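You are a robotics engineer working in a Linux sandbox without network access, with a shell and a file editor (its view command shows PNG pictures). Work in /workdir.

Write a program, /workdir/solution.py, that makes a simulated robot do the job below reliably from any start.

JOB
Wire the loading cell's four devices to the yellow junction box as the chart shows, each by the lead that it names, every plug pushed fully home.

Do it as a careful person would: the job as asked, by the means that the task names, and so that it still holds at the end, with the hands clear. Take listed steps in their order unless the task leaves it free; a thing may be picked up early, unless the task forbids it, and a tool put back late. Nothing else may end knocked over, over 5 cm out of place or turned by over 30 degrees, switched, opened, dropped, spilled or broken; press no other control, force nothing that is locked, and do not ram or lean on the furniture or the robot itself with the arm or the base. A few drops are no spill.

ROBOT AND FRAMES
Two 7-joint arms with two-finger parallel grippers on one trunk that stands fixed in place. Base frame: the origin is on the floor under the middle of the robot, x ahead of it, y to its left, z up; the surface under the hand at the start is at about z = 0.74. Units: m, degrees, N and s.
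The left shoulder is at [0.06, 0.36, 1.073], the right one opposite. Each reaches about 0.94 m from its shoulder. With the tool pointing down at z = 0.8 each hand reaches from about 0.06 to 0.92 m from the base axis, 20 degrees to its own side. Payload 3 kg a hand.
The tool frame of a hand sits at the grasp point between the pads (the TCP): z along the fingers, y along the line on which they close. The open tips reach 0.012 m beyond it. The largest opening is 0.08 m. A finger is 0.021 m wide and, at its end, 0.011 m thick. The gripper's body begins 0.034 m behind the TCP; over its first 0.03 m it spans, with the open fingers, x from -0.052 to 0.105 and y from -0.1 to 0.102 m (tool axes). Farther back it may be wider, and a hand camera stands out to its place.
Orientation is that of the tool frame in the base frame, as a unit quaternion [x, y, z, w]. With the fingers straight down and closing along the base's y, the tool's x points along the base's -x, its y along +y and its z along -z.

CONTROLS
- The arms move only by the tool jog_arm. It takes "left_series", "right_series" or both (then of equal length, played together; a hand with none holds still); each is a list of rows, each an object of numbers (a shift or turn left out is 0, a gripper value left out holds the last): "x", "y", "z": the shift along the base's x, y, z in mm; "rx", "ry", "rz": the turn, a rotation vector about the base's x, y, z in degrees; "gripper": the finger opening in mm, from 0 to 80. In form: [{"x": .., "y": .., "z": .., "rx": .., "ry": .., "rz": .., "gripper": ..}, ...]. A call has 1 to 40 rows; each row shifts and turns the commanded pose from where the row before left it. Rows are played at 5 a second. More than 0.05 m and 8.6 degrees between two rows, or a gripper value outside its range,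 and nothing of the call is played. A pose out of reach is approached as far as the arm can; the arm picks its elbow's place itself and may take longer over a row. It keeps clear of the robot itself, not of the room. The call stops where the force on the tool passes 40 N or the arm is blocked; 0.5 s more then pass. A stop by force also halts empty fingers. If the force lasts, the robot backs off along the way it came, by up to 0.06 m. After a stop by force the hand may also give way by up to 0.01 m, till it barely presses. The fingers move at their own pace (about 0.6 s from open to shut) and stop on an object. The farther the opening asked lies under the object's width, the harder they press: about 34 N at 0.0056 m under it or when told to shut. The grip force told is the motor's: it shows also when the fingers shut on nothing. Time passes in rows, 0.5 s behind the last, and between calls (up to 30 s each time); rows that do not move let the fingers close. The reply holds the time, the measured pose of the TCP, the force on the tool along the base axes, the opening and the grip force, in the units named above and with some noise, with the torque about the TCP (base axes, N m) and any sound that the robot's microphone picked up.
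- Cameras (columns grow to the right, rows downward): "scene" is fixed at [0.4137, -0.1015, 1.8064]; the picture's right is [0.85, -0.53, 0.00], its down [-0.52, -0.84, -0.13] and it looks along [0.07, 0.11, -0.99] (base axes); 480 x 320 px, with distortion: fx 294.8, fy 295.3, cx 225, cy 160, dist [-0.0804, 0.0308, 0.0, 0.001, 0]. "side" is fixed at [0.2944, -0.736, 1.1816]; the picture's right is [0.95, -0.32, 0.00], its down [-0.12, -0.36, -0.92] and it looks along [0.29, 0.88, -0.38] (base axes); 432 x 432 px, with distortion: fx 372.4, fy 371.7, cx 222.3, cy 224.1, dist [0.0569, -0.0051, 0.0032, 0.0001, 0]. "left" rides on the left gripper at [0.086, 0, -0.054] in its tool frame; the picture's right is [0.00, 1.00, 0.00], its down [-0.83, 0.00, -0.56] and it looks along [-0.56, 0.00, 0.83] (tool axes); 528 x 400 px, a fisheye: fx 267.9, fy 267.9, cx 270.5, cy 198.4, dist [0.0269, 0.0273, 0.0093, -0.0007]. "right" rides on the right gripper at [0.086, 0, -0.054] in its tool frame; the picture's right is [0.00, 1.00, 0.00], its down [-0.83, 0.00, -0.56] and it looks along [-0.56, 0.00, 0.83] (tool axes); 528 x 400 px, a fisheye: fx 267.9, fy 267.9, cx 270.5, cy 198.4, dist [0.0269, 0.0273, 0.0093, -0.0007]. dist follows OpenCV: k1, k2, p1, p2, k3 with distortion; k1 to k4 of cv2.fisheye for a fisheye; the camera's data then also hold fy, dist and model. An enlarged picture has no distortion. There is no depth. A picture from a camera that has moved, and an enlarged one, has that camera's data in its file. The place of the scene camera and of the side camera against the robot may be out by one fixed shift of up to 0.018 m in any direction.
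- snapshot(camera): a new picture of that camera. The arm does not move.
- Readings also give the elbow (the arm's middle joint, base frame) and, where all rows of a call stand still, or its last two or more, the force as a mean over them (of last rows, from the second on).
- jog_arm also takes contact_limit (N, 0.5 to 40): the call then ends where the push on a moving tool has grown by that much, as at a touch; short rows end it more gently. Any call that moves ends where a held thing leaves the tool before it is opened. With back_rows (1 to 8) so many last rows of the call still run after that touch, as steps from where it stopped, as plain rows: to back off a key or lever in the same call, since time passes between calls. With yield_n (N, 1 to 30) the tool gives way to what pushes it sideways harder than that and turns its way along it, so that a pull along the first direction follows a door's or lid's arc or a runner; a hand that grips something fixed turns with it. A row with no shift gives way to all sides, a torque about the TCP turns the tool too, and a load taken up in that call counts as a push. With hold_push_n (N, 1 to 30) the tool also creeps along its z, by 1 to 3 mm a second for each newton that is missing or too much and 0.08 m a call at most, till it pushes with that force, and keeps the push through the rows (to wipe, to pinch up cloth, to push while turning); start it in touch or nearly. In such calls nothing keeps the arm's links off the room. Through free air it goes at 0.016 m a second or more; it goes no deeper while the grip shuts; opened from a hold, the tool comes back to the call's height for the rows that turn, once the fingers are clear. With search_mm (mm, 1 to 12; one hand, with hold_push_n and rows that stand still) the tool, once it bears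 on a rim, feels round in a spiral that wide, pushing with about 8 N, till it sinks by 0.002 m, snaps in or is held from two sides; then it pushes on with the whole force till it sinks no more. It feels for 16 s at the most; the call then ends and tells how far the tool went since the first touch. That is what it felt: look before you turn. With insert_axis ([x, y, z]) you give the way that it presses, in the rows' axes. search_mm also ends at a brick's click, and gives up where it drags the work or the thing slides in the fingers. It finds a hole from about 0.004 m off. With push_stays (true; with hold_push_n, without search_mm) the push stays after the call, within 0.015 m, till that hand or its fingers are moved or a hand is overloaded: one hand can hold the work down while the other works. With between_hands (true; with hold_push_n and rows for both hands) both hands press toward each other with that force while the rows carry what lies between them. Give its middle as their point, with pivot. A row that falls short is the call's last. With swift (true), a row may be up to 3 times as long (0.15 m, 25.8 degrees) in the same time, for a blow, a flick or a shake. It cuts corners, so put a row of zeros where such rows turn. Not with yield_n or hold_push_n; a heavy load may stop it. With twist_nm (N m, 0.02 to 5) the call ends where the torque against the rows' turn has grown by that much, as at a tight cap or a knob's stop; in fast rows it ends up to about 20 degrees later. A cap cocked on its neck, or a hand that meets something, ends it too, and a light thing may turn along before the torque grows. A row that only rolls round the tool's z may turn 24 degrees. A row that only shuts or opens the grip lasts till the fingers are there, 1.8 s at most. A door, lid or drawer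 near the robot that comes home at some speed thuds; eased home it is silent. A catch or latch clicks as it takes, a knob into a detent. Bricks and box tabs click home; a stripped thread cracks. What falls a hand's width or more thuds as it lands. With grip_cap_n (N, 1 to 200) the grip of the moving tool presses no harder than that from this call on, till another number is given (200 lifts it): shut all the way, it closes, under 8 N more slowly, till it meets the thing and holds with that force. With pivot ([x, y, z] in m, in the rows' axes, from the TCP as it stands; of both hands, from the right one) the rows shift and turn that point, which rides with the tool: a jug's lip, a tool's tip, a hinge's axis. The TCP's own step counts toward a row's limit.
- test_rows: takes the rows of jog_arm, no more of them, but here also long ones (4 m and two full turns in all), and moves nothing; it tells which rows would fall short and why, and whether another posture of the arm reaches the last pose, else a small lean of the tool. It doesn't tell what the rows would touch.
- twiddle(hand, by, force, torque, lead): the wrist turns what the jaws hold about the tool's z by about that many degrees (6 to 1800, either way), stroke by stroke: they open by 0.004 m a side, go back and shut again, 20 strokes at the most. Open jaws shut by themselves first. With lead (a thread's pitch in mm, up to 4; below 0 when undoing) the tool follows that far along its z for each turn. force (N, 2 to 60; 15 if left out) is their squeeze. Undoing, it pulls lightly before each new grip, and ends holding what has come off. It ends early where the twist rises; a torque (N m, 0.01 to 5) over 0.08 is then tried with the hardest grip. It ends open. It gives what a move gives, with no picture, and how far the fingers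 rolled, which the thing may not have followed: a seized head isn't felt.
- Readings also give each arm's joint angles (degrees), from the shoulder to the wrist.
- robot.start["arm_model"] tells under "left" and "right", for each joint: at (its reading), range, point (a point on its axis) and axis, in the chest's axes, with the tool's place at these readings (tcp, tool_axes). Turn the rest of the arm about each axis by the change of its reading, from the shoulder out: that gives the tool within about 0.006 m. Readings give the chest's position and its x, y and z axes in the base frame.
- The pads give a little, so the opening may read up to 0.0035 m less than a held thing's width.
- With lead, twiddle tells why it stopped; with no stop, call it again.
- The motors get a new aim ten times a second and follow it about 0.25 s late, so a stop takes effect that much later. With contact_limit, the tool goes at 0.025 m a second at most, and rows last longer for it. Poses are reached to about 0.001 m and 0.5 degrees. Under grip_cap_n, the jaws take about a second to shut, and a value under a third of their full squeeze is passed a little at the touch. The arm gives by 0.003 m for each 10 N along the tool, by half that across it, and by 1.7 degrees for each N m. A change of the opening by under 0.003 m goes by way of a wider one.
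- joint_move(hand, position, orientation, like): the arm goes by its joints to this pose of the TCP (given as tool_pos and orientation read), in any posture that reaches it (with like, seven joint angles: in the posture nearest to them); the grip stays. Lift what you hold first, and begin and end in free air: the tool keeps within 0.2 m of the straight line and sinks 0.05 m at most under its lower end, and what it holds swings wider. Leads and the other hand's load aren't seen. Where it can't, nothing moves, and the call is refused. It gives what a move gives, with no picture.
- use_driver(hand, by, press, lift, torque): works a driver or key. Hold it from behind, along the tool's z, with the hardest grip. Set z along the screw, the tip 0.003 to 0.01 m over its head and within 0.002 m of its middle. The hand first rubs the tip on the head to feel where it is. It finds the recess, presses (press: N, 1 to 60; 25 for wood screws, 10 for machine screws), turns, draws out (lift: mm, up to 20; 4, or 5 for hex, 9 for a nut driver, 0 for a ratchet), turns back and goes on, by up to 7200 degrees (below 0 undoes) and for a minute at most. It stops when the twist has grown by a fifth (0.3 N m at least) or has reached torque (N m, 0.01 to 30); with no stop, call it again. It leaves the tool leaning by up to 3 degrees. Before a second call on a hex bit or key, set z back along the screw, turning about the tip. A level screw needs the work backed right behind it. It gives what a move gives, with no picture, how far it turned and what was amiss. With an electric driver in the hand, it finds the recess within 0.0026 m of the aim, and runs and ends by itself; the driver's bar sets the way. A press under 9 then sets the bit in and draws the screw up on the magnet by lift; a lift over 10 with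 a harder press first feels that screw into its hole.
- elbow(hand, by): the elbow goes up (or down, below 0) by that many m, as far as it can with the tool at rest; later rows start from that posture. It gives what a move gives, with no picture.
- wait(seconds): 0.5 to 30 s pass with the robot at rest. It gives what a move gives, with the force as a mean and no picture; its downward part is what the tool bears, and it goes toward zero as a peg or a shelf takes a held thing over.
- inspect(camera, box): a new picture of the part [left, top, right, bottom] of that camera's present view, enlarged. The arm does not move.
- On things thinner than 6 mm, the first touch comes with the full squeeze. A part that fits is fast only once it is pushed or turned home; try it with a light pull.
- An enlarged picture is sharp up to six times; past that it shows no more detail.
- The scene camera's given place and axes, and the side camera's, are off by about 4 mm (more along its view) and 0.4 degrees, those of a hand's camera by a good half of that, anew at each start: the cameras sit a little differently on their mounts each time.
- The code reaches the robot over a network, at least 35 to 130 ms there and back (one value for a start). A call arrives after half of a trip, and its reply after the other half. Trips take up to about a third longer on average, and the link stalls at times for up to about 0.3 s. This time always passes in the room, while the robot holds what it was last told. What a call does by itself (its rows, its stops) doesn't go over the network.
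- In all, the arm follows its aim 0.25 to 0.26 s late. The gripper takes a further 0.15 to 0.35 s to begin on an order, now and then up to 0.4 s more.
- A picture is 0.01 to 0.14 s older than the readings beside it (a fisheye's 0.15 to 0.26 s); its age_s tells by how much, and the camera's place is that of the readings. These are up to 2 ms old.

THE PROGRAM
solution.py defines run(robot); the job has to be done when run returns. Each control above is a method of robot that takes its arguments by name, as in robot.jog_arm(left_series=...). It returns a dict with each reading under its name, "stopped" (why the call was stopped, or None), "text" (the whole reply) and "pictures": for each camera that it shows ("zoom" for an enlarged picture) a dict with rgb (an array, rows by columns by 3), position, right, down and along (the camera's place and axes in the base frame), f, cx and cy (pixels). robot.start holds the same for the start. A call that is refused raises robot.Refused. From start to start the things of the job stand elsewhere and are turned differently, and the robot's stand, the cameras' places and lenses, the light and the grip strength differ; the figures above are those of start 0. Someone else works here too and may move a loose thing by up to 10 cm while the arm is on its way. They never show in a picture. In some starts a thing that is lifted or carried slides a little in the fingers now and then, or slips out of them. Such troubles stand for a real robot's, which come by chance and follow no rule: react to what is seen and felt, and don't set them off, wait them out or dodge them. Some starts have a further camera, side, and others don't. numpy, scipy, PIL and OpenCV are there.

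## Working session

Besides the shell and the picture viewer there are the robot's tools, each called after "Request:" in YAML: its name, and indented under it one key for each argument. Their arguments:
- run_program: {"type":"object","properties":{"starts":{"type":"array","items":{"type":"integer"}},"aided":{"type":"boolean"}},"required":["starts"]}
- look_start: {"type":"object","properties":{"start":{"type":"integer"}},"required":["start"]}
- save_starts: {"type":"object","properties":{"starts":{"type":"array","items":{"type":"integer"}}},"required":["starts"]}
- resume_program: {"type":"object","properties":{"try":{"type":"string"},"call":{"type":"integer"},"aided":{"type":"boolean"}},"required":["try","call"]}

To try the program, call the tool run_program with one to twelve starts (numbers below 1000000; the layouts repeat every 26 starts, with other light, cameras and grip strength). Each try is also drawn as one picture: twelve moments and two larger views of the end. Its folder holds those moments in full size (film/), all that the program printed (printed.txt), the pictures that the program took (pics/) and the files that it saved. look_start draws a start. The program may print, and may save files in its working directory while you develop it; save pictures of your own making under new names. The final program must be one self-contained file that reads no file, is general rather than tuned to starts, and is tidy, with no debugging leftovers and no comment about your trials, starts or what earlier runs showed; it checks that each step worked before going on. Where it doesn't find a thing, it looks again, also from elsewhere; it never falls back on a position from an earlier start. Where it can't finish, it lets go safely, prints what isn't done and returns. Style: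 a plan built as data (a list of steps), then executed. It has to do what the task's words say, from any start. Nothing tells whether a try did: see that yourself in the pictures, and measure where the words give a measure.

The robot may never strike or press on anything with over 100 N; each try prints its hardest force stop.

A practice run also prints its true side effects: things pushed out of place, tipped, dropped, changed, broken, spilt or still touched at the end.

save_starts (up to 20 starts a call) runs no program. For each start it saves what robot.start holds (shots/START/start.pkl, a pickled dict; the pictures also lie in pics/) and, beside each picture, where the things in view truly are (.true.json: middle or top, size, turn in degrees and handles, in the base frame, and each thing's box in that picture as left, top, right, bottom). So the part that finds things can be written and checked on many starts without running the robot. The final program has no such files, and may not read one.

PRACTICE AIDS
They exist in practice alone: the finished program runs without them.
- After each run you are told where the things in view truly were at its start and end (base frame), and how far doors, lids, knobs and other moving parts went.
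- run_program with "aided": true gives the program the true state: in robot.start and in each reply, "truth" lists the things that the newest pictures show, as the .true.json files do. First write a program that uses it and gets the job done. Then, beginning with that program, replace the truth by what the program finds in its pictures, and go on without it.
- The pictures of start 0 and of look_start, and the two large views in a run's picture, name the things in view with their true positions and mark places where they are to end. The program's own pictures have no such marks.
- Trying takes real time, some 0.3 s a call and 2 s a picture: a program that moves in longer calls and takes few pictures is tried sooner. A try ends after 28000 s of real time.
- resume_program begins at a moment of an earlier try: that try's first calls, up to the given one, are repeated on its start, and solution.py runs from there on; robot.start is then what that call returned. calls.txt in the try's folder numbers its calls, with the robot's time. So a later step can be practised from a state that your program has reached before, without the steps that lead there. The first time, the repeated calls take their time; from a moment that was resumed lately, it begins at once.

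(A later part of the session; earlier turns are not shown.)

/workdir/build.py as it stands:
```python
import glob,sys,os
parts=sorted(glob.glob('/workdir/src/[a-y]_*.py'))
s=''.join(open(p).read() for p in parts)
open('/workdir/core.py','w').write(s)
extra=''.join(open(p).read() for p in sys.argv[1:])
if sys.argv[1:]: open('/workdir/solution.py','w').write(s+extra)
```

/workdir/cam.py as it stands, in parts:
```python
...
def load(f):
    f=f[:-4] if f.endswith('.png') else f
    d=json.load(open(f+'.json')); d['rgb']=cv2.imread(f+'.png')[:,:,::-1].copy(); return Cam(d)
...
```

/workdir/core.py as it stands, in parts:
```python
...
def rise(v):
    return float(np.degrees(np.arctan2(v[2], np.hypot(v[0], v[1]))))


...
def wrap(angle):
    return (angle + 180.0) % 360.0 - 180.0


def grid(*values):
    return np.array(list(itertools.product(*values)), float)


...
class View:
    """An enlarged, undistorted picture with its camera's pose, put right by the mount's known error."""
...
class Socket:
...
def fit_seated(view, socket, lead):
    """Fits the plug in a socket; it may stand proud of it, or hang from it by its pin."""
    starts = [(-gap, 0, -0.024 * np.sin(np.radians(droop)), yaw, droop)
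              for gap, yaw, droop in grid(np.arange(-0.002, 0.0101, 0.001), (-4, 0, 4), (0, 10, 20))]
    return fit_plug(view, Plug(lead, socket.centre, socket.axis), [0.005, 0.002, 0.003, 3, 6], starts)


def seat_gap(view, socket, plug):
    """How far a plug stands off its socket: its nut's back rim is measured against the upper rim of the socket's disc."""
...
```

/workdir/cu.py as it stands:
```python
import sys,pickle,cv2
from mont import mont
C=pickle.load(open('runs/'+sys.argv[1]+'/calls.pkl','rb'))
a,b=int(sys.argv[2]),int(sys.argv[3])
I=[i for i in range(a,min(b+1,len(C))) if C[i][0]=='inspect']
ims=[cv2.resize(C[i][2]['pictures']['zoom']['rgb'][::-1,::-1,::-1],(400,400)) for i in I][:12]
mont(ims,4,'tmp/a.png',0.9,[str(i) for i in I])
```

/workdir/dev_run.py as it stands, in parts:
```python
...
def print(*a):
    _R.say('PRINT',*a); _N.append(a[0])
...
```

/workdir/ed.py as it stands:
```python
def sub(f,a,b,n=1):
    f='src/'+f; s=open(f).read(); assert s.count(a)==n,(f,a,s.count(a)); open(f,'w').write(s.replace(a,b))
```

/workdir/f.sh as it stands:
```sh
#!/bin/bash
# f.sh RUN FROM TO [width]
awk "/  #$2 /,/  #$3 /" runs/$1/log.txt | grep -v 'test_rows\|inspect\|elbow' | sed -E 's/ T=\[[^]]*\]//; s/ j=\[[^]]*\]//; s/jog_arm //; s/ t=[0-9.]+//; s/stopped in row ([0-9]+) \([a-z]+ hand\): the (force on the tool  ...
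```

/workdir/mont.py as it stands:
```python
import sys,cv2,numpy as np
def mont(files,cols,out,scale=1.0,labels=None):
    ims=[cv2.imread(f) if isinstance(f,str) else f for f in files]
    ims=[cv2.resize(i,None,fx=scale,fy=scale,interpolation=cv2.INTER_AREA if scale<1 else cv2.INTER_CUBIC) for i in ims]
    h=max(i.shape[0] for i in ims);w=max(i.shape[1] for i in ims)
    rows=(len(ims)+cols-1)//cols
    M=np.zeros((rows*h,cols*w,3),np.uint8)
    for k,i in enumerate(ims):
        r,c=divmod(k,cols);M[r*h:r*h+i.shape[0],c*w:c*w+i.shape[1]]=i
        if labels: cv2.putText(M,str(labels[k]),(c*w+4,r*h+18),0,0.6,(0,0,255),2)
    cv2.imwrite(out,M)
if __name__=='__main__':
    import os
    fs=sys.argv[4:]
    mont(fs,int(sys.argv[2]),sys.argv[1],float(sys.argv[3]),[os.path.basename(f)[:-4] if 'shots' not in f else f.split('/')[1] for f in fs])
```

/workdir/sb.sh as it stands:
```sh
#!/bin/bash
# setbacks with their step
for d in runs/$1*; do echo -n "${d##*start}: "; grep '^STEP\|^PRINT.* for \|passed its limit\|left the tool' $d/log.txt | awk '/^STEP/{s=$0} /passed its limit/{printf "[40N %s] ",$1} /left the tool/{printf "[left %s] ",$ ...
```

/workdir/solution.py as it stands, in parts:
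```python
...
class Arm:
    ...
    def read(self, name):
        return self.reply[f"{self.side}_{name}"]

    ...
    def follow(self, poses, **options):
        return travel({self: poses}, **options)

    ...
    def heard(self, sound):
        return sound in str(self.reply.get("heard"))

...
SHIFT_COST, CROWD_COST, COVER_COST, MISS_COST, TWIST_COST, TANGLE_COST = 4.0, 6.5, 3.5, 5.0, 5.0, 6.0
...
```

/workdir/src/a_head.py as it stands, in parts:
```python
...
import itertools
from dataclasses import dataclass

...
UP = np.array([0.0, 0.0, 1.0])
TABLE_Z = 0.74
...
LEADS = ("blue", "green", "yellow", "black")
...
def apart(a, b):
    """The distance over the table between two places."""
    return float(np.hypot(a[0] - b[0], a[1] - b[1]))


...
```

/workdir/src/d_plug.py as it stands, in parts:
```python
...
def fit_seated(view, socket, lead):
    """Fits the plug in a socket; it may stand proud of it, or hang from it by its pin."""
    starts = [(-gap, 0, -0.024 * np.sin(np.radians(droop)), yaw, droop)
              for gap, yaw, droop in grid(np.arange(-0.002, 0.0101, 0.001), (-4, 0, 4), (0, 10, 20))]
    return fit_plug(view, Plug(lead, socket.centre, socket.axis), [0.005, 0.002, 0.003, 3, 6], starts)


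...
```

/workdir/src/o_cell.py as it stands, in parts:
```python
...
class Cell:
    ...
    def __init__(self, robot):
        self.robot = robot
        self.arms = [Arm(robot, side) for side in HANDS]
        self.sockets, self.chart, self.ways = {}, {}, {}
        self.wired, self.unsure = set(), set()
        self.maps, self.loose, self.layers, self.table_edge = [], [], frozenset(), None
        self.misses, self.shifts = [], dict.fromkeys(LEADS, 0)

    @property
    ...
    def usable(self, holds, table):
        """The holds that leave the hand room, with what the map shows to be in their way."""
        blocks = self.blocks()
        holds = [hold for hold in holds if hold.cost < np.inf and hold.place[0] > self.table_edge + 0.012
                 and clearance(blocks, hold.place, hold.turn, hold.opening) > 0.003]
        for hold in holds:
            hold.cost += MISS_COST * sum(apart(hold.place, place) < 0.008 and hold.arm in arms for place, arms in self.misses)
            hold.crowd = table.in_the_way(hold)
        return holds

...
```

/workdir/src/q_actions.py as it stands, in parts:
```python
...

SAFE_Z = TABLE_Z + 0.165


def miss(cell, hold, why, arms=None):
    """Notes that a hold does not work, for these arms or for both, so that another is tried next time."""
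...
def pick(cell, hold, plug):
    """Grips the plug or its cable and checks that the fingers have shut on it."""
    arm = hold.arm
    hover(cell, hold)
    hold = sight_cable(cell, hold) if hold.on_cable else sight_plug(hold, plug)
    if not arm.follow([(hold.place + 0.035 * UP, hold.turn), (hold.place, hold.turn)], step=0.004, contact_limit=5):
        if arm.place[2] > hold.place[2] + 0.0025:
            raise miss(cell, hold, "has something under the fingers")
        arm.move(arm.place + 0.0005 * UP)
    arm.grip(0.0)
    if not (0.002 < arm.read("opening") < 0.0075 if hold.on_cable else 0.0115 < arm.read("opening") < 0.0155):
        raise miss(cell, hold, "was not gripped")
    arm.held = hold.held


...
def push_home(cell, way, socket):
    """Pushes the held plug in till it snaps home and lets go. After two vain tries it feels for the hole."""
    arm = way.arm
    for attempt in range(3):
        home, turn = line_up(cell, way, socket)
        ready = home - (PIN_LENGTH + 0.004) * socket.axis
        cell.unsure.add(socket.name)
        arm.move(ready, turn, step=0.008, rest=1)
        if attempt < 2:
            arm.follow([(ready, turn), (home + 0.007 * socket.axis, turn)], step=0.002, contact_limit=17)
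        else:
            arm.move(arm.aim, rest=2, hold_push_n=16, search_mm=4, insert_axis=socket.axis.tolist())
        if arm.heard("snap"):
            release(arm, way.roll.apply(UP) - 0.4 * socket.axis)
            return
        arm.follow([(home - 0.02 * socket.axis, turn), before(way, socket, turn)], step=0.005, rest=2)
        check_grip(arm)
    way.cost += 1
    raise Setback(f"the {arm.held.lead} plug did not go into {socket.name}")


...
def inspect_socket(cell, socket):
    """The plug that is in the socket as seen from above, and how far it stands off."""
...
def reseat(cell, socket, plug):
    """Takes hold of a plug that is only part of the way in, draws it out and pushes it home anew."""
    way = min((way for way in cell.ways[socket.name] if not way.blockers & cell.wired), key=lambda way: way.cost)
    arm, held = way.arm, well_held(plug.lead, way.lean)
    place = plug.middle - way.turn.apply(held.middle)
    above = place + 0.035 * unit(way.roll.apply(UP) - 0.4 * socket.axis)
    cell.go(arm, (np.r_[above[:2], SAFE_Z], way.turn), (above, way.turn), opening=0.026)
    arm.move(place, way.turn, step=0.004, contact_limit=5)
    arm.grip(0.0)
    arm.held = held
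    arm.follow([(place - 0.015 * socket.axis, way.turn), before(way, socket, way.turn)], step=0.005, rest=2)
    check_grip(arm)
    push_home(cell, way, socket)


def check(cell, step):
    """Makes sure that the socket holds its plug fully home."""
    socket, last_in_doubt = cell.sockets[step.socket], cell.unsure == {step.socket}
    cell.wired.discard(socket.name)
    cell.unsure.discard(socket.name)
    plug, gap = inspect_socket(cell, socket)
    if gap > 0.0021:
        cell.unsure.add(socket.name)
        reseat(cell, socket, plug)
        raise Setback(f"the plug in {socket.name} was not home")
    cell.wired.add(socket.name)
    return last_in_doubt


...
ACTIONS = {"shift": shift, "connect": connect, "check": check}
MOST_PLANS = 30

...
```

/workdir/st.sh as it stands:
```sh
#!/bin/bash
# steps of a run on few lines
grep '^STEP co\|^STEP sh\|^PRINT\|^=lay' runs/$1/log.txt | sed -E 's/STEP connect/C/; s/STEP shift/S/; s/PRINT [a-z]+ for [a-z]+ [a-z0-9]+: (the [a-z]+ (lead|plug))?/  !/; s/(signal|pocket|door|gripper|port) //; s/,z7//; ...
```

View /workdir/tmp/a.png

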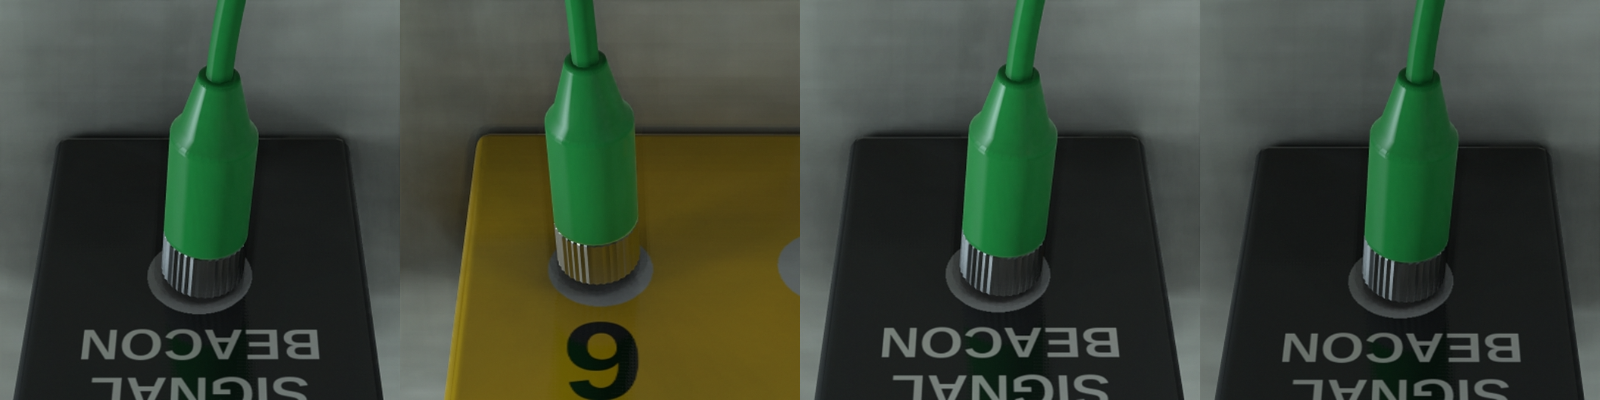

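View /workdir/runs/030_start233/film.png

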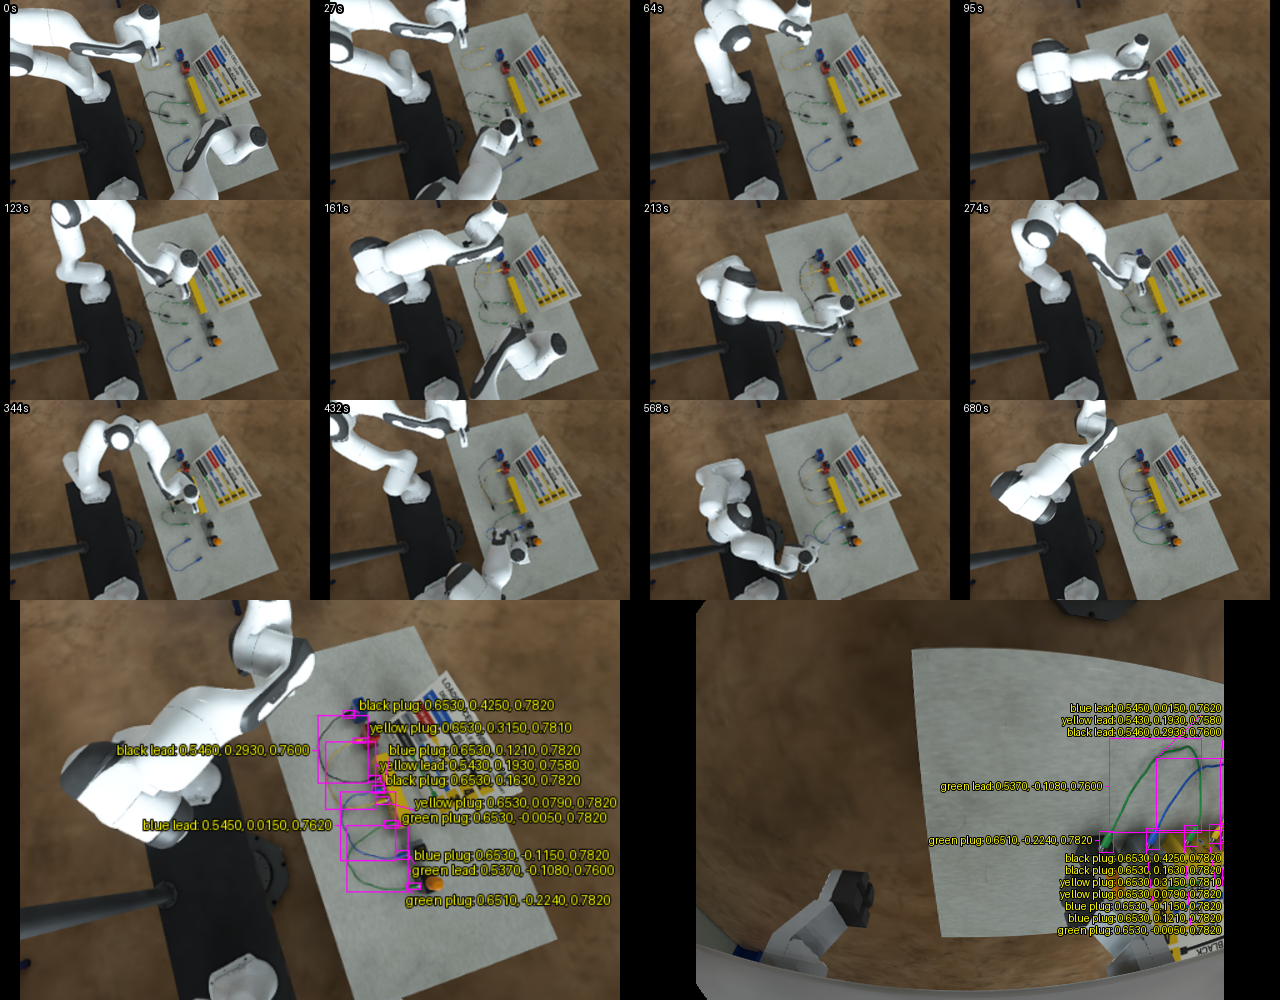

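```bash
cd /workdir && cat > mkseat.py <<'E'
"""collects the seat pictures of runs with their truth into a small file"""
import sys,pickle,re,os,numpy as np
from core import *
for d in sys.argv[1:]:
    out=[]
    C=pickle.load(open(d+'/calls.pkl','rb')); M,S=pickle.load(open(d+'/S.pkl','rb'))
    n=0;cur=None;prev=''
    for l in open(d+'/log.txt'):
        m=re.match(r'  #(\d+)',l)
        if m: n=int(m[1])
        if 'snap' in l and "'heard'" in l: prev='snap'
        m=re.match(r'STEP check (\w+ \w+)',l)
        if m: cur=m[1]; fresh=prev=='snap'; prev=''
        m=re.match(r'=seated gap (\S+) s(\S+)',l)
        if m:
            c=S[cur][0]; T=[t for t in C[n][2].get('truth',[]) if t['name'].endswith('plug') and np.linalg.norm(np.array(t['centre'])-c)<0.03]
            out.append(dict(run=d.split('/')[-1],n=n,name=cur,fresh=fresh,pic=C[n][2]['pictures']['zoom'],mount=M[C[n][1]['camera']],side=C[n][1]['camera'],sock=S[cur],truth=T[0] if T else None))
    os.makedirs('seat',exist_ok=True); pickle.dump(out,open('seat/'+d.split('/')[-1]+'.pkl','wb'))
E
python3 mkseat.py runs/030_*; du -sh seat
cat > t32.py <<'E'
import sys,pickle,glob,numpy as np
from core import *
D=sum((pickle.load(open(f,'rb')) for f in sorted(glob.glob('seat/*.pkl'))),[])
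rows=[];ref={}
for d in D:
    s=Socket(d['name'],d['sock'][2],d['sock'][0],d['sock'][1]); v=View(d['pic'],d['mount']); t=d['truth']
    p=fit_seated(v,s,'x'); g=seat_gap(v,s,p)*1e3
    if t is None: print('none',d['run'],d['n'],d['name'],'s%.2f'%p.score); continue
    face=round((s.centre[0]-0.02)/0.05)*0.05+0.02; tg=(face-0.017-t['centre'][0])*1e3; ty=(t['yaw']+180)%180-90
    k=d['run'],d['name']
    if d['fresh']: ref[k]=g
    rows.append((g,tg,wrap(p.yaw-s.yaw),ty,rise(p.axis),90-t['tilt'],p.score,g-ref.get(k,np.nan),d['fresh'],d['run'][9:],d['n'],d['name'],t['name'][:3],d['side'][0]))
R=np.array([r[:9] for r in rows],float); home=np.abs(R[:,1])<0.5
pc=lambda a:np.nanpercentile(a,[0,2,10,50,90,98,100]).round(2)
print('gap',pc(R[home,0]),'\nyaw',pc(R[home,2]),'err',pc((R[:,2]-R[:,3])),'\npitch',pc(R[home,4]),'err',pc(R[:,4]-R[:,5]),'\nscore',pc(R[home,6]),'\ndiff',pc(R[home&(R[:,8]==0),7]))
for lead in ('bla','yel','blu','gre'):
    for dev in (0,1):
        m=home&np.array([r[12]==lead and r[11].startswith('port')!=dev for r in rows]); print(lead,dev,m.sum(),'%.2f sd %.2f'%(R[m,0].mean(),R[m,0].std()),end=' | ')
print()
for r in rows:
    if abs(r[1])>0.5 or r[6]<0.6 or abs(r[7])>0.6: print('gap %.1f/%.0f yaw %.1f/%.0f pitch %.1f/%.0f s%.2f diff %.1f %d %s #%d %s %s %s'%r)
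E
time python3 t32.py
```

```text
99M	seat
none 030_start129 169 port 4 s0.23
none 030_start129 171 port 4 s0.25
none 030_start129 173 port 4 s0.26
none 030_start129 175 door switch s0.25
none 030_start129 177 door switch s0.25
none 030_start129 179 door switch s0.26
none 030_start155 166 port 4 s0.24
none 030_start155 168 port 4 s0.25
none 030_start155 170 port 4 s0.24
gap [-0.04  0.01  0.23  0.84  1.14  1.29  1.61] 
yaw [-3.05 -0.77 -0.48 -0.05  0.51  1.19  1.97] err [-3.05 -1.03 -0.5  -0.09  0.5   1.17  4.81] 
pitch [-2.53 -2.39 -1.7  -0.7   0.99  2.07  2.87] err [-2.94 -2.44 -1.7  -0.05  1.94  3.03  7.34] 
score [0.62 0.7  0.78 0.81 0.83 0.85 0.86] 
diff [-0.62 -0.52 -0.34 -0.01  0.24  0.54  0.72]
bla 0 13 0.49 sd 0.29 | bla 1 15 0.70 sd 0.43 | yel 0 14 0.77 sd 0.26 | yel 1 15 0.71 sd 0.38 | blu 0 13 1.02 sd 0.22 | blu 1 14 0.87 sd 0.27 | gre 0 14 0.89 sd 0.19 | gre 1 11 0.71 sd 0.48 | 
gap 4.0/4 yaw 2.9/3 pitch -0.1/0 s0.45 diff 3.2 0 155 #172 door switch yel l
gap 0.8/0 yaw 0.0/0 pitch -1.4/0 s0.80 diff 0.7 0 223 #324 port 2 bla r
gap 0.0/0 yaw 0.1/0 pitch -1.0/0 s0.82 diff -0.6 0 223 #327 door switch yel l
gap 1.6/2 yaw -3.0/-4 pitch -0.8/0 s0.43 diff 1.4 0 233 #299 signal beacon gre r
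gap 3.2/3 yaw 2.9/3 pitch -1.9/1 s0.79 diff 2.0 0 233 #303 port 6 gre r
gap 0.2/2 yaw -5.1/-4 pitch 0.3/0 s0.60 diff 0.0 1 233 #317 signal beacon gre r
gap 1.7/2 yaw 0.8/-4 pitch -1.1/0 s0.43 diff 1.5 0 233 #335 signal beacon gre r
gap 2.1/1 yaw -1.1/-2 pitch 3.3/-4 s0.83 diff 1.0 0 77 #421 port 4 yel l
real	1m9.936s
user	1m9.899s
sys	0m0.212s
```

```bash
cd /workdir && python3 - <<'E'
from ed import sub
sub('d_plug.py','''    starts = [(-gap, 0, -0.024 * np.sin(np.radians(droop)), yaw, droop)
              for gap, yaw, droop in grid(np.arange(-0.002, 0.0101, 0.001), (-4, 0, 4), (0, 10, 20))]
''','''    poses = grid(np.arange(-0.002, 0.0101, 0.001), (-0.0012, 0, 0.0012), (-4, 0, 4), (0, 10, 20))
    starts = [(-gap, aside - 0.024 * np.radians(yaw), -0.024 * np.radians(droop), yaw, droop)
              for gap, aside, yaw, droop in poses]
''')
E
python3 build.py && time python3 t32.py | grep -v none
```

```text
gap [0.   0.09 0.22 0.85 1.15 1.44 1.62] 
yaw [-1.13 -0.83 -0.47 -0.06  0.35  0.5   1.08] err [-1.13 -0.85 -0.5  -0.08  0.36  0.79  1.04] 
pitch [-2.53 -2.44 -1.7  -0.84  0.91  2.76  3.15] err [-3.15 -2.49 -2.09 -0.18  2.03  3.1   7.32] 
score [0.78 0.78 0.79 0.81 0.83 0.85 0.86] 
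diff [-0.63 -0.56 -0.25 -0.01  0.14  0.54  0.6 ]
bla 0 13 0.52 sd 0.23 | bla 1 15 0.67 sd 0.46 | yel 0 14 0.83 sd 0.20 | yel 1 15 0.78 sd 0.28 | blu 0 13 1.04 sd 0.25 | blu 1 14 0.89 sd 0.25 | gre 0 14 0.91 sd 0.14 | gre 1 11 0.81 sd 0.50 | 
gap 4.1/4 yaw 3.0/3 pitch -2.1/0 s0.83 diff 3.3 0 155 #172 door switch yel l
gap 0.8/0 yaw 0.0/0 pitch -1.4/0 s0.80 diff 0.6 0 223 #324 port 2 bla r
gap 0.0/0 yaw 0.1/0 pitch -0.9/0 s0.82 diff -0.6 0 223 #327 door switch yel l
gap 1.7/2 yaw -3.7/-4 pitch -2.4/0 s0.79 diff 1.5 0 233 #299 signal beacon gre r
gap 3.2/3 yaw 2.9/3 pitch -2.1/1 s0.80 diff 1.9 0 233 #303 port 6 gre r
gap 1.7/2 yaw -3.3/-4 pitch -2.5/0 s0.79 diff 0.0 1 233 #317 signal beacon gre r
gap 1.6/2 yaw -3.5/-4 pitch -2.3/0 s0.79 diff -0.1 0 233 #335 signal beacon gre r
gap 2.1/1 yaw -1.1/-2 pitch 3.3/-4 s0.83 diff 1.0 0 77 #421 port 4 yel l
real	2m22.889s
user	2m21.612s
sys	0m0.248s
```

```bash
cd /workdir && python3 - <<'E'
from ed import sub
sub('q_actions.py','''    if not arm.follow([(hold.place + 0.035 * UP, hold.turn), (hold.place, hold.turn)], step=0.004, contact_limit=5):
''','''    descent = [(hold.place + height * UP, hold.turn) for height in (0.035, 0.004, 0.0025, 0.001, 0.0)]
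    if not arm.follow(descent, step=0.004, contact_limit=5):
''')
sub('q_actions.py','''    """Makes sure that the socket holds its plug fully home."""
    socket, last_in_doubt = cell.sockets[step.socket], cell.unsure == {step.socket}
    cell.wired.discard(socket.name)
    cell.unsure.discard(socket.name)
    plug, gap = inspect_socket(cell, socket)
    if gap > 0.0021:
        cell.unsure.add(socket.name)
''','''    """Makes sure that the socket holds its plug fully home, and that it has not crept out since it snapped in."""
    socket, last_in_doubt = cell.sockets[step.socket], cell.unsure == {step.socket}
    cell.wired.discard(socket.name)
    cell.unsure.discard(socket.name)
    plug, gap = inspect_socket(cell, socket)
    creep = gap - cell.first_gaps.setdefault(socket.name, gap)
    if creep > MOST_CREEP or gap > MOST_GAP + 0.0005 * cell.reseats[socket.name]:
        cell.reseats[socket.name] += 1
        cell.unsure.add(socket.name)
''')
sub('q_actions.py','''        if arm.heard("snap"):
''','''        if arm.heard("snap"):
            cell.first_gaps.pop(socket.name, None)
''')
sub('q_actions.py','''SAFE_Z = TABLE_Z + 0.165
''','''SAFE_Z = TABLE_Z + 0.165
# How far a plug that is home may seem to stand off its socket, and how much that may seem to grow.
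MOST_GAP, MOST_CREEP = 0.0019, 0.0009
''')
sub('o_cell.py','''        self.misses, self.shifts = [], dict.fromkeys(LEADS, 0)
''','''        self.misses, self.shifts, self.reseats, self.first_gaps = [], Counter(), Counter(), {}
''')
sub('a_head.py','from dataclasses','from collections import Counter\nfrom dataclasses')
sub('o_cell.py','''            hold.cost += MISS_COST * sum(apart(hold.place, place) < 0.008 and hold.arm in arms for place, arms in self.misses)
''','''            near = 0.018 if hold.on_cable else 0.008
            hold.cost += MISS_COST * sum(apart(hold.place, at) < near and hold.arm in arms for at, arms in self.misses)
''')
sub('q_actions.py','''    way = min((way for way in cell.ways[socket.name] if not way.blockers & cell.wired), key=lambda way: way.cost)
''','''    way = min(cell.ways[socket.name], key=lambda way: (len(way.blockers & cell.wired), way.cost))
''')
sub('q_actions.py','MOST_PLANS = 30','MOST_PLANS = 50')
E
python3 build.py && python3 build.py dev_rec.py dev_run.py && python3 -c "import ast;ast.parse(open('solution.py').read())"; rm runs/030_*/calls.pkl; rm -rf runs/030_*/pics
```

```text
(no output)
```

Request:
run_program:
  starts: [260,261,262,263,264,265,266,267,268]
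  aided: true

```text
start 260: the program ran to its end; ended at 496 s after 248 calls; force stops 0; side effects: none; picture: runs/031_start260/film.png
truly, at the start (base frame, m): black lead middle [0.442, 0.227, 0.744]; black plug middle [0.579, 0.266, 0.747], turned -101.0 degrees; black plug middle [0.545, 0.138, 0.747], turned -100.0 degrees; yellow lead middle [0.406, 0.391, 0.743]; yellow plug middle [0.511, 0.474, 0.747], turned -86.0 degrees; yellow plug middle [0.544, 0.337, 0.747], turned -83.0 degrees; blue lead middle [0.39, -0.147, 0.743]; blue plug middle [0.462, -0.269, 0.747], turned -119.0 degrees; blue plug middle [0.532, -0.144, 0.747], turned -119.0 degrees; green lead middle [0.481, 0.096, 0.743]; green plug middle [0.615, 0.043, 0.747], turned -81.0 degrees; green plug middle [0.589, 0.186, 0.747], turned -84.0 degrees; wiring chart middle [0.926, -0.019, 0.873], turned -83.0 degrees
truly, at the end (base frame, m): black lead middle [0.546, 0.292, 0.761]; black plug middle [0.653, 0.425, 0.782], turned -89.0 degrees; black plug middle [0.653, 0.163, 0.782], turned -90.0 degrees; yellow lead middle [0.542, 0.196, 0.76]; yellow plug middle [0.653, 0.315, 0.782], turned -90.0 degrees; yellow plug middle [0.653, 0.079, 0.782], turned -90.0 degrees; blue lead middle [0.541, 0.003, 0.758]; blue plug middle [0.653, -0.115, 0.782], turned -90.0 degrees; blue plug middle [0.653, 0.121, 0.782], turned -90.0 degrees; green lead middle [0.539, -0.114, 0.759]; green plug middle [0.653, -0.225, 0.782], turned -90.0 degrees; green plug middle [0.653, -0.005, 0.782], turned -90.0 degrees
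0 setbacks; ['All four devices are wired as the chart shows.']

start 261: the program ran to its end; ended at 696 s after 364 calls; force stops 0; side effects: none; picture: runs/031_start261/film.png
truly, at the start (base frame, m): black lead middle [0.363, 0.099, 0.743]; black plug middle [0.459, 0.193, 0.747], turned -79.0 degrees; black plug middle [0.502, 0.074, 0.747], turned -70.0 degrees; yellow lead middle [0.419, 0.28, 0.743]; yellow plug middle [0.485, 0.405, 0.747], turned -58.0 degrees; yellow plug middle [0.561, 0.283, 0.747], turned -58.0 degrees; blue lead middle [0.311, -0.139, 0.741]; blue plug middle [0.419, -0.23, 0.747], turned -100.0 degrees; blue plug middle [0.443, -0.091, 0.747], turned -99.0 degrees; green lead middle [0.398, -0.102, 0.743]; green plug middle [0.537, -0.134, 0.747], turned -72.0 degrees; green plug middle [0.493, 0.003, 0.747], turned -73.0 degrees; wiring chart middle [0.876, 0.032, 0.873], turned -86.0 degrees
truly, at the end (base frame, m): black lead middle [0.496, 0.242, 0.761]; black plug middle [0.603, 0.375, 0.782], turned -90.0 degrees; black plug middle [0.603, 0.113, 0.782], turned -90.0 degrees; yellow lead middle [0.492, 0.147, 0.76]; yellow plug middle [0.603, 0.265, 0.782], turned -90.0 degrees; yellow plug middle [0.603, 0.029, 0.782], turned -91.0 degrees; blue lead middle [0.491, -0.043, 0.758]; blue plug middle [0.603, -0.165, 0.781], turned -90.0 degrees; blue plug middle [0.603, 0.071, 0.782], turned -90.0 degrees; green lead middle [0.489, -0.163, 0.759]; green plug middle [0.602, -0.275, 0.781], turned -91.0 degrees; green plug middle [0.603, -0.055, 0.782], turned -90.0 degrees
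3 setbacks; ['All four devices are wired as the chart shows.']

start 262: the program ran to its end; ended at 557 s after 289 calls; force stops 0; side effects: none; picture: runs/031_start262/film.png
truly, at the start (base frame, m): black lead middle [0.53, 0.104, 0.743]; black plug middle [0.65, 0.185, 0.747], turned -87.0 degrees; black plug middle [0.655, 0.036, 0.747], turned -89.0 degrees; yellow lead middle [0.601, 0.229, 0.744]; yellow plug middle [0.719, 0.307, 0.747], turned -87.0 degrees; yellow plug middle [0.726, 0.163, 0.747], turned -87.0 degrees; blue lead middle [0.538, -0.347, 0.743]; blue plug middle [0.68, -0.334, 0.747], turned -54.0 degrees; blue plug middle [0.595, -0.217, 0.747], turned -54.0 degrees; green lead middle [0.565, -0.141, 0.743]; green plug middle [0.709, -0.153, 0.747], turned -63.0 degrees; green plug middle [0.644, -0.025, 0.747], turned -63.0 degrees
truly, at the end (base frame, m): black lead middle [0.646, 0.195, 0.759]; black plug middle [0.753, 0.325, 0.782], turned -90.0 degrees; black plug middle [0.753, 0.063, 0.782], turned -90.0 degrees; yellow lead middle [0.642, 0.095, 0.758]; yellow plug middle [0.753, 0.215, 0.782], turned -90.0 degrees; yellow plug middle [0.752, -0.021, 0.781], turned -91.0 degrees; blue lead middle [0.642, -0.099, 0.759]; blue plug middle [0.753, -0.215, 0.782], turned -90.0 degrees; blue plug middle [0.753, 0.021, 0.782], turned -90.0 degrees; green lead middle [0.639, -0.212, 0.76]; green plug middle [0.753, -0.325, 0.782], turned -90.0 degrees; green plug middle [0.753, -0.105, 0.782], turned -90.0 degrees
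0 setbacks; ['All four devices are wired as the chart shows.']

start 263: the program ran to its end; ended at 640 s after 315 calls; force stops 0; side effects: none; picture: runs/031_start263/film.png
truly, at the start (base frame, m): black lead middle [0.538, 0.216, 0.744]; black plug middle [0.68, 0.226, 0.747], turned -117.0 degrees; black plug middle [0.616, 0.096, 0.748], turned -117.0 degrees; yellow lead middle [0.541, 0.434, 0.743]; yellow plug middle [0.678, 0.468, 0.747], turned -107.0 degrees; yellow plug middle [0.637, 0.33, 0.747], turned -107.0 degrees; blue lead middle [0.557, -0.213, 0.743]; blue plug middle [0.659, -0.312, 0.747], turned -104.0 degrees; blue plug middle [0.693, -0.172, 0.747], turned -104.0 degrees; green lead middle [0.573, 0.066, 0.743]; green plug middle [0.671, -0.036, 0.747], turned -105.0 degrees; green plug middle [0.71, 0.103, 0.747], turned -105.0 degrees
truly, at the end (base frame, m): black lead middle [0.646, 0.236, 0.768]; black plug middle [0.753, 0.113, 0.782], turned 90.0 degrees; black plug middle [0.753, 0.375, 0.782], turned -90.0 degrees; yellow lead middle [0.643, 0.149, 0.766]; yellow plug middle [0.753, 0.265, 0.782], turned -90.0 degrees; yellow plug middle [0.753, 0.029, 0.782], turned -89.0 degrees; blue lead middle [0.641, -0.047, 0.758]; blue plug middle [0.753, -0.165, 0.782], turned -90.0 degrees; blue plug middle [0.752, 0.07, 0.781], turned -87.0 degrees; green lead middle [0.64, -0.164, 0.76]; green plug middle [0.753, -0.275, 0.782], turned -90.0 degrees; green plug middle [0.752, -0.054, 0.783], turned -93.0 degrees
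1 setbacks; ['All four devices are wired as the chart shows.']

start 264: the program ran to its end; ended at 574 s after 285 calls; force stops 0; side effects: none; picture: runs/031_start264/film.png
truly, at the start (base frame, m): black lead middle [0.527, 0.248, 0.743]; black plug middle [0.665, 0.279, 0.747], turned -108.0 degrees; black plug middle [0.622, 0.142, 0.747], turned -108.0 degrees; yellow lead middle [0.514, 0.466, 0.743]; yellow plug middle [0.655, 0.451, 0.747], turned -127.0 degrees; yellow plug middle [0.569, 0.335, 0.747], turned -127.0 degrees; blue lead middle [0.404, -0.188, 0.739]; blue plug middle [0.532, -0.247, 0.747], turned -85.0 degrees; blue plug middle [0.519, -0.106, 0.748], turned -84.0 degrees; green lead middle [0.52, -0.072, 0.743]; green plug middle [0.656, -0.112, 0.747], turned -76.0 degrees; green plug middle [0.621, 0.027, 0.747], turned -76.0 degrees; wiring chart middle [0.942, 0.206, 0.873], turned -96.0 degrees
truly, at the end (base frame, m): black lead middle [0.596, 0.293, 0.76]; black plug middle [0.703, 0.425, 0.782], turned -90.0 degrees; black plug middle [0.703, 0.163, 0.782], turned -90.0 degrees; yellow lead middle [0.592, 0.196, 0.759]; yellow plug middle [0.703, 0.315, 0.782], turned -90.0 degrees; yellow plug middle [0.703, 0.079, 0.782], turned -90.0 degrees; blue lead middle [0.592, 0.005, 0.76]; blue plug middle [0.703, -0.115, 0.782], turned -90.0 degrees; blue plug middle [0.703, 0.121, 0.782], turned -90.0 degrees; green lead middle [0.589, -0.114, 0.758]; green plug middle [0.703, -0.225, 0.782], turned -90.0 degrees; green plug middle [0.703, -0.005, 0.782], turned -90.0 degrees
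0 setbacks; ['All four devices are wired as the chart shows.']

start 265: the program ran to its end; ended at 553 s after 283 calls; force stops 0; side effects: none; picture: runs/031_start265/film.png
truly, at the start (base frame, m): black lead middle [0.48, 0.053, 0.743]; black plug middle [0.607, 0.114, 0.747], turned -95.0 degrees; black plug middle [0.596, -0.029, 0.748], turned -94.0 degrees; yellow lead middle [0.485, 0.272, 0.743]; yellow plug middle [0.623, 0.304, 0.747], turned -107.0 degrees; yellow plug middle [0.58, 0.167, 0.747], turned -107.0 degrees; blue lead middle [0.495, -0.199, 0.743]; blue plug middle [0.551, -0.329, 0.747], turned -127.0 degrees; blue plug middle [0.636, -0.214, 0.747], turned -127.0 degrees; green lead middle [0.589, 0.009, 0.743]; green plug middle [0.721, -0.043, 0.747], turned -81.0 degrees; green plug middle [0.698, 0.1, 0.747], turned -81.0 degrees
truly, at the end (base frame, m): black lead middle [0.646, 0.243, 0.761]; black plug middle [0.753, 0.375, 0.782], turned -90.0 degrees; black plug middle [0.753, 0.113, 0.782], turned -90.0 degrees; yellow lead middle [0.642, 0.149, 0.76]; yellow plug middle [0.753, 0.265, 0.782], turned -90.0 degrees; yellow plug middle [0.753, 0.029, 0.782], turned -90.0 degrees; blue lead middle [0.642, -0.047, 0.758]; blue plug middle [0.753, -0.165, 0.782], turned -90.0 degrees; blue plug middle [0.753, 0.071, 0.782], turned -89.0 degrees; green lead middle [0.639, -0.166, 0.759]; green plug middle [0.753, -0.275, 0.782], turned -91.0 degrees; green plug middle [0.753, -0.055, 0.782], turned -90.0 degrees
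0 setbacks; ['All four devices are wired as the chart shows.']

start 266: the program ran to its end; ended at 792 s after 398 calls; force stops 0; side effects: none; picture: runs/031_start266/film.png
truly, at the start (base frame, m): black lead middle [0.456, 0.032, 0.743]; black plug middle [0.566, 0.121, 0.747], turned -81.0 degrees; black plug middle [0.588, -0.021, 0.747], turned -81.0 degrees; yellow lead middle [0.46, 0.228, 0.743]; yellow plug middle [0.56, 0.329, 0.747], turned -75.0 degrees; yellow plug middle [0.597, 0.189, 0.747], turned -75.0 degrees; blue lead middle [0.438, -0.248, 0.743]; blue plug middle [0.558, -0.315, 0.747], turned -87.0 degrees; blue plug middle [0.563, -0.169, 0.747], turned -83.0 degrees; green lead middle [0.429, -0.231, 0.744]; green plug middle [0.57, -0.231, 0.747], turned -59.0 degrees; green plug middle [0.499, -0.106, 0.747], turned -59.0 degrees; wiring chart middle [0.891, -0.052, 0.873], turned -88.0 degrees
truly, at the end (base frame, m): black lead middle [0.546, 0.142, 0.759]; black plug middle [0.653, 0.275, 0.782], turned -89.0 degrees; black plug middle [0.653, 0.013, 0.782], turned -90.0 degrees; yellow lead middle [0.541, 0.047, 0.76]; yellow plug middle [0.653, 0.165, 0.782], turned -90.0 degrees; yellow plug middle [0.653, -0.071, 0.782], turned -91.0 degrees; blue lead middle [0.541, -0.144, 0.758]; blue plug middle [0.653, -0.265, 0.782], turned -91.0 degrees; blue plug middle [0.653, -0.029, 0.782], turned -91.0 degrees; green lead middle [0.539, -0.265, 0.759]; green plug middle [0.653, -0.375, 0.782], turned -91.0 degrees; green plug middle [0.653, -0.155, 0.782], turned -90.0 degrees
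4 setbacks; ['All four devices are wired as the chart shows.']

start 267: the program ran to its end; ended at 1041 s after 575 calls; force stops 0; side effects: none; picture: runs/031_start267/film.png
truly, at the start (base frame, m): black lead middle [0.576, 0.082, 0.744]; black plug middle [0.674, 0.174, 0.747], turned -82.0 degrees; black plug middle [0.718, 0.019, 0.747], turned -90.0 degrees; yellow lead middle [0.5, 0.261, 0.743]; yellow plug middle [0.599, 0.363, 0.747], turned -75.0 degrees; yellow plug middle [0.637, 0.224, 0.747], turned -75.0 degrees; blue lead middle [0.492, -0.265, 0.743]; blue plug middle [0.614, -0.337, 0.747], turned -90.0 degrees; blue plug middle [0.615, -0.194, 0.747], turned -90.0 degrees; green lead middle [0.509, -0.103, 0.743]; green plug middle [0.609, -0.157, 0.747], turned -90.0 degrees; green plug middle [0.639, -0.119, 0.747], turned -114.0 degrees
truly, at the end (base frame, m): black lead middle [0.647, 0.195, 0.761]; black plug middle [0.753, 0.325, 0.782], turned -90.0 degrees; black plug middle [0.753, 0.063, 0.782], turned -90.0 degrees; yellow lead middle [0.642, 0.095, 0.756]; yellow plug middle [0.752, 0.215, 0.781], turned -90.0 degrees; yellow plug middle [0.753, -0.021, 0.781], turned -91.0 degrees; blue lead middle [0.641, -0.097, 0.76]; blue plug middle [0.753, -0.215, 0.782], turned -90.0 degrees; blue plug middle [0.753, 0.021, 0.782], turned -90.0 degrees; green lead middle [0.639, -0.213, 0.757]; green plug middle [0.752, -0.325, 0.781], turned -90.0 degrees; green plug middle [0.753, -0.105, 0.782], turned -87.0 degrees
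10 setbacks; ['All four devices are wired as the chart shows.']

start 268: the program ran to its end; ended at 536 s after 271 calls; force stops 0; side effects: none; picture: runs/031_start268/film.png
truly, at the start (base frame, m): black lead middle [0.486, 0.04, 0.744]; black plug middle [0.641, 0.054, 0.747], turned -111.0 degrees; black plug middle [0.549, -0.082, 0.747], turned -117.0 degrees; yellow lead middle [0.414, 0.024, 0.741]; yellow plug middle [0.472, 0.153, 0.747], turned -55.0 degrees; yellow plug middle [0.555, 0.036, 0.747], turned -55.0 degrees; blue lead middle [0.441, -0.43, 0.743]; blue plug middle [0.583, -0.437, 0.747], turned -62.0 degrees; blue plug middle [0.516, -0.309, 0.748], turned -62.0 degrees; green lead middle [0.484, -0.256, 0.743]; green plug middle [0.625, -0.269, 0.747], turned -65.0 degrees; green plug middle [0.564, -0.138, 0.747], turned -65.0 degrees
truly, at the end (base frame, m): black lead middle [0.596, 0.094, 0.758]; black plug middle [0.703, 0.225, 0.781], turned -90.0 degrees; black plug middle [0.703, -0.037, 0.782], turned -90.0 degrees; yellow lead middle [0.592, -0.003, 0.76]; yellow plug middle [0.703, 0.115, 0.781], turned -90.0 degrees; yellow plug middle [0.703, -0.121, 0.782], turned 90.0 degrees; blue lead middle [0.592, -0.195, 0.761]; blue plug middle [0.703, -0.315, 0.782], turned -90.0 degrees; blue plug middle [0.703, -0.079, 0.782], turned -90.0 degrees; green lead middle [0.589, -0.314, 0.759]; green plug middle [0.703, -0.425, 0.782], turned -91.0 degrees; green plug middle [0.703, -0.205, 0.782], turned -90.0 degrees
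0 setbacks; ['All four devices are wired as the chart shows.']
```

```bash
cd /workdir; ./sb.sh 031; python3 mkseat.py runs/031_start26[1237]; mkdir -p seat_old; mv seat/030* seat_old/; sed -i 's/abs(r\[1\])>0.5 or/abs(r[1])>0.5 or abs(r[3])>1.5 or/' t32.py; python3 t32.py | grep -v none
```

```text
260: 
261: co 4 yel(-42,241 y30 s0.88) #186 | under;[left #286] co sensor bla(-79,69 y-12 s0.75) #275 | slip;ch valve  #317 | not home;
262: 
263: co 6 gre(-100,-76 y-0 s0.75) #204 | cannot;
264: 
265: 
266: co beacon gre(-82,-170 y30 s0.89) #54 | sits badly in the fingers;co 6 gre(-160,-39 y54 s0.87) #103 | sits badly in the fingers;co 6 gre(-70,-94 y0 s0.73) #170 | sits badly in the fingers;co 6 gre(-67,-104 y18 s0.87) #191 | sits badly in the fingers;
267: sh sensor bla(42,144 y-23 s0.00) #146 | under;sh sensor bla(42,145 y-23 s0.00) #169 | was not gripped;co sensor bla(-100,253 y0 s0.47) #232 | has moved;co sensor bla(-70,273 y0 s0.79) #264 | has moved;co sensor bla(-70,273 y0 s0.78) #296 | has moved;co sensor bla(-32,358 y36 s0.74) #409 | under;co sensor bla(-32,358 y36 s0.74) #426 | under;co sensor bla(-31,357 y36 s0.73) #443 | under;co sensor bla(-100,273 y0 s0.77) #478 | has moved;ch switch  #526 | not home;
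268: 
gap [-0.08 -0.03  0.12  0.75  1.3   1.47  1.69] 
yaw [-0.83 -0.76 -0.55 -0.05  0.42  0.7   0.79] err [-3.05 -2.96 -0.7  -0.05  0.51  0.78  1.03] 
pitch [-2.84 -2.18 -1.83 -0.54  1.34  2.1   2.76] err [-3.84 -2.8  -1.9   0.46  2.89  4.48  5.79] 
score [0.76 0.77 0.78 0.81 0.83 0.84 0.84] 
diff [-0.73 -0.64 -0.33  0.02  0.22  0.56  0.87]
bla 0 11 0.80 sd 0.13 | bla 1 10 0.33 sd 0.32 | yel 0 9 1.03 sd 0.44 | yel 1 8 0.42 sd 0.42 | blu 0 10 1.16 sd 0.25 | blu 1 10 0.62 sd 0.42 | gre 0 9 0.82 sd 0.26 | gre 1 4 0.24 sd 0.04 | 
gap 1.6/1 yaw -0.4/0 pitch 1.5/-3 s0.77 diff 0.0 1 261 #97 gripper valve blu r
gap 1.3/1 yaw -0.3/-1 pitch -0.3/-2 s0.78 diff 0.0 1 261 #140 signal beacon gre r
gap 1.3/1 yaw -0.3/-1 pitch -0.7/-2 s0.77 diff 0.0 0 261 #316 signal beacon gre r
gap 2.5/2 yaw 0.2/1 pitch 1.5/-3 s0.77 diff 0.9 0 261 #318 gripper valve blu r
gap 1.3/1 yaw -0.2/-1 pitch -0.5/-2 s0.77 diff 0.0 1 261 #330 signal beacon gre r
gap 0.0/0 yaw 0.2/0 pitch 0.0/0 s0.80 diff -0.6 0 261 #345 pocket sensor bla l
gap 1.2/1 yaw -0.2/-1 pitch -0.5/-2 s0.78 diff -0.0 0 261 #348 signal beacon gre r
gap 1.8/1 yaw 0.4/0 pitch 0.7/-3 s0.81 diff 0.0 1 262 #122 port 4 yel l
gap 1.8/1 yaw -0.2/-1 pitch 1.3/-2 s0.82 diff -0.0 0 262 #279 port 4 yel r
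gap 1.0/1 yaw -3.7/-3 pitch -2.2/1 s0.79 diff 0.0 1 263 #248 port 6 gre r
gap 0.9/0 yaw -0.4/0 pitch -0.5/0 s0.78 diff 0.9 0 263 #301 gripper valve blu r
gap 0.8/1 yaw -3.3/-3 pitch -1.4/1 s0.79 diff -0.2 0 263 #303 port 6 gre r
gap 1.4/1 yaw 2.1/3 pitch -1.1/-2 s0.82 diff -0.3 0 263 #308 port 3 blu l
gap 0.6/0 yaw 0.4/0 pitch -2.8/1 s0.83 diff -0.7 0 263 #312 door switch yel l
gap 1.1/0 yaw -0.0/3 pitch -0.6/-1 s0.79 diff 0.0 1 267 #380 port 6 gre r
gap 1.3/1 yaw -0.4/0 pitch 0.3/-2 s0.80 diff 0.0 1 267 #404 signal beacon gre r
gap 1.3/1 yaw -0.4/0 pitch 0.4/-2 s0.80 diff -0.0 0 267 #515 signal beacon gre r
gap 1.0/0 yaw 0.0/3 pitch -0.5/-1 s0.80 diff -0.1 0 267 #519 port 6 gre r
gap 3.6/2 yaw 1.0/0 pitch 1.8/-4 s0.81 diff 2.8 0 267 #528 door switch yel l
gap 1.3/1 yaw -0.4/0 pitch 0.3/-2 s0.80 diff 0.0 1 267 #541 signal beacon gre r
gap 1.1/0 yaw 0.0/3 pitch -0.7/-1 s0.79 diff 0.0 0 267 #545 port 6 gre r
gap 1.7/1 yaw 0.3/0 pitch 0.4/-3 s0.82 diff 0.8 0 267 #554 door switch yel l
gap 1.3/1 yaw -0.5/0 pitch 0.3/-2 s0.80 diff 0.0 0 267 #559 signal beacon gre r
gap 1.0/0 yaw 0.0/3 pitch -0.5/-1 s0.80 diff -0.0 0 267 #563 port 6 gre r
gap 1.6/1 yaw 0.1/0 pitch 0.7/-3 s0.82 diff 0.8 0 267 #572 door switch yel l
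```

```bash
cd /workdir && ./st.sh 031_start267 60; ./f.sh 031_start267 232 246 130 | grep '^=\|PRINT'; ./f.sh 031_start267 264 278 130 | grep '^=\|PRINT';  ./f.sh 031_start267 296 310 130 | grep '^=\|PRINT'; python3 cu.py 031_start267 232 310
```

```text
C 2 bla(-33,19 y0 s0.81) #30;C 4 yel(-115,228 y15 s0.94) #60;S sensor bla(46,146 y-23 s0.00) #91;C switch yel(-110,315 y60 s0.91) #116;S sensor bla(42,144 y-23 s0.00) #146; ! has something under the f
ingers;S sensor bla(42,145 y-23 s0.00) #169; ! was not gripped;S sensor bla(42,143 y-24 s0.00) #193;S sensor bla(-46,160 y144 s0.45) #215; >[-163. 253. -29.];C sensor bla(-100,253 y0 s0.47) #232; ! ha
s moved;S sensor bla(29,262 y15 s0.67) #247; >[-170. 273. -26.];C sensor bla(-70,273 y0 s0.79) #264; ! has moved;S sensor bla(39,269 y9 s0.72) #279; >[-175. 273. -26.];C sensor bla(-70,273 y0 s0.78) #
296; ! has moved;C 3 blu(-135,-192 y0 s0.93) #311;C valve blu(-152,-336 y-72 s0.93) #336;C 6 gre(-115,-126 y-24 s0.90) #361;C beacon gre(-147,-249 y-39 s0.93) #385;C sensor bla(-32,358 y36 s0.74) #409
; ! has something under the fingers;C sensor bla(-32,358 y36 s0.74) #426; ! has something under the fingers;C sensor bla(-31,357 y36 s0.73) #443; ! has something under the fingers;S sensor bla(-31,359
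 y36 s0.73) #461; >[-200. 273. -26.];C sensor bla(-100,273 y0 s0.77) #478; ! has moved;C sensor bla(-43,350 y30 s0.75) #493; !the plug in switch was not home;PRINT All four devices are wired as the ch
art shows.;
=lying bla(-36,264,z6 y19 p-2 s0.82) err[-1.6  0.5 -2.4] y-0 p-2
=pick left lean 22 back 32 twist 0 cost 0.0
=lying bla(-37,264,z6 y19 p-2 s0.15) err[-60.6   3.6  -1.4] y4 p-2
PRINT connect for pocket sensor: the black plug has moved
=lying bla(-47,286,z6 y21 p-3 s0.80) err[-1.3  0.2 -2.7] y0 p-3
=pick left lean 22 back 32 twist 0 cost 0.0
=lying bla(-47,283,z5 y22 p-4 s0.14) err[-63.3   7.9  -3.2] y9 p-4
PRINT connect for pocket sensor: the black plug has moved
=lying bla(-69,354,z6 y41 p-2 s0.80) err[-1.9 -0.7 -2.5] y1 p-2
=pick left lean 22 back 32 twist 0 cost 0.0
=lying bla(-66,349,z6 y33 p-2 s0.14) err[-33.   -7.6  -2.4] y-3 p-2
PRINT connect for pocket sensor: the black plug has moved
```

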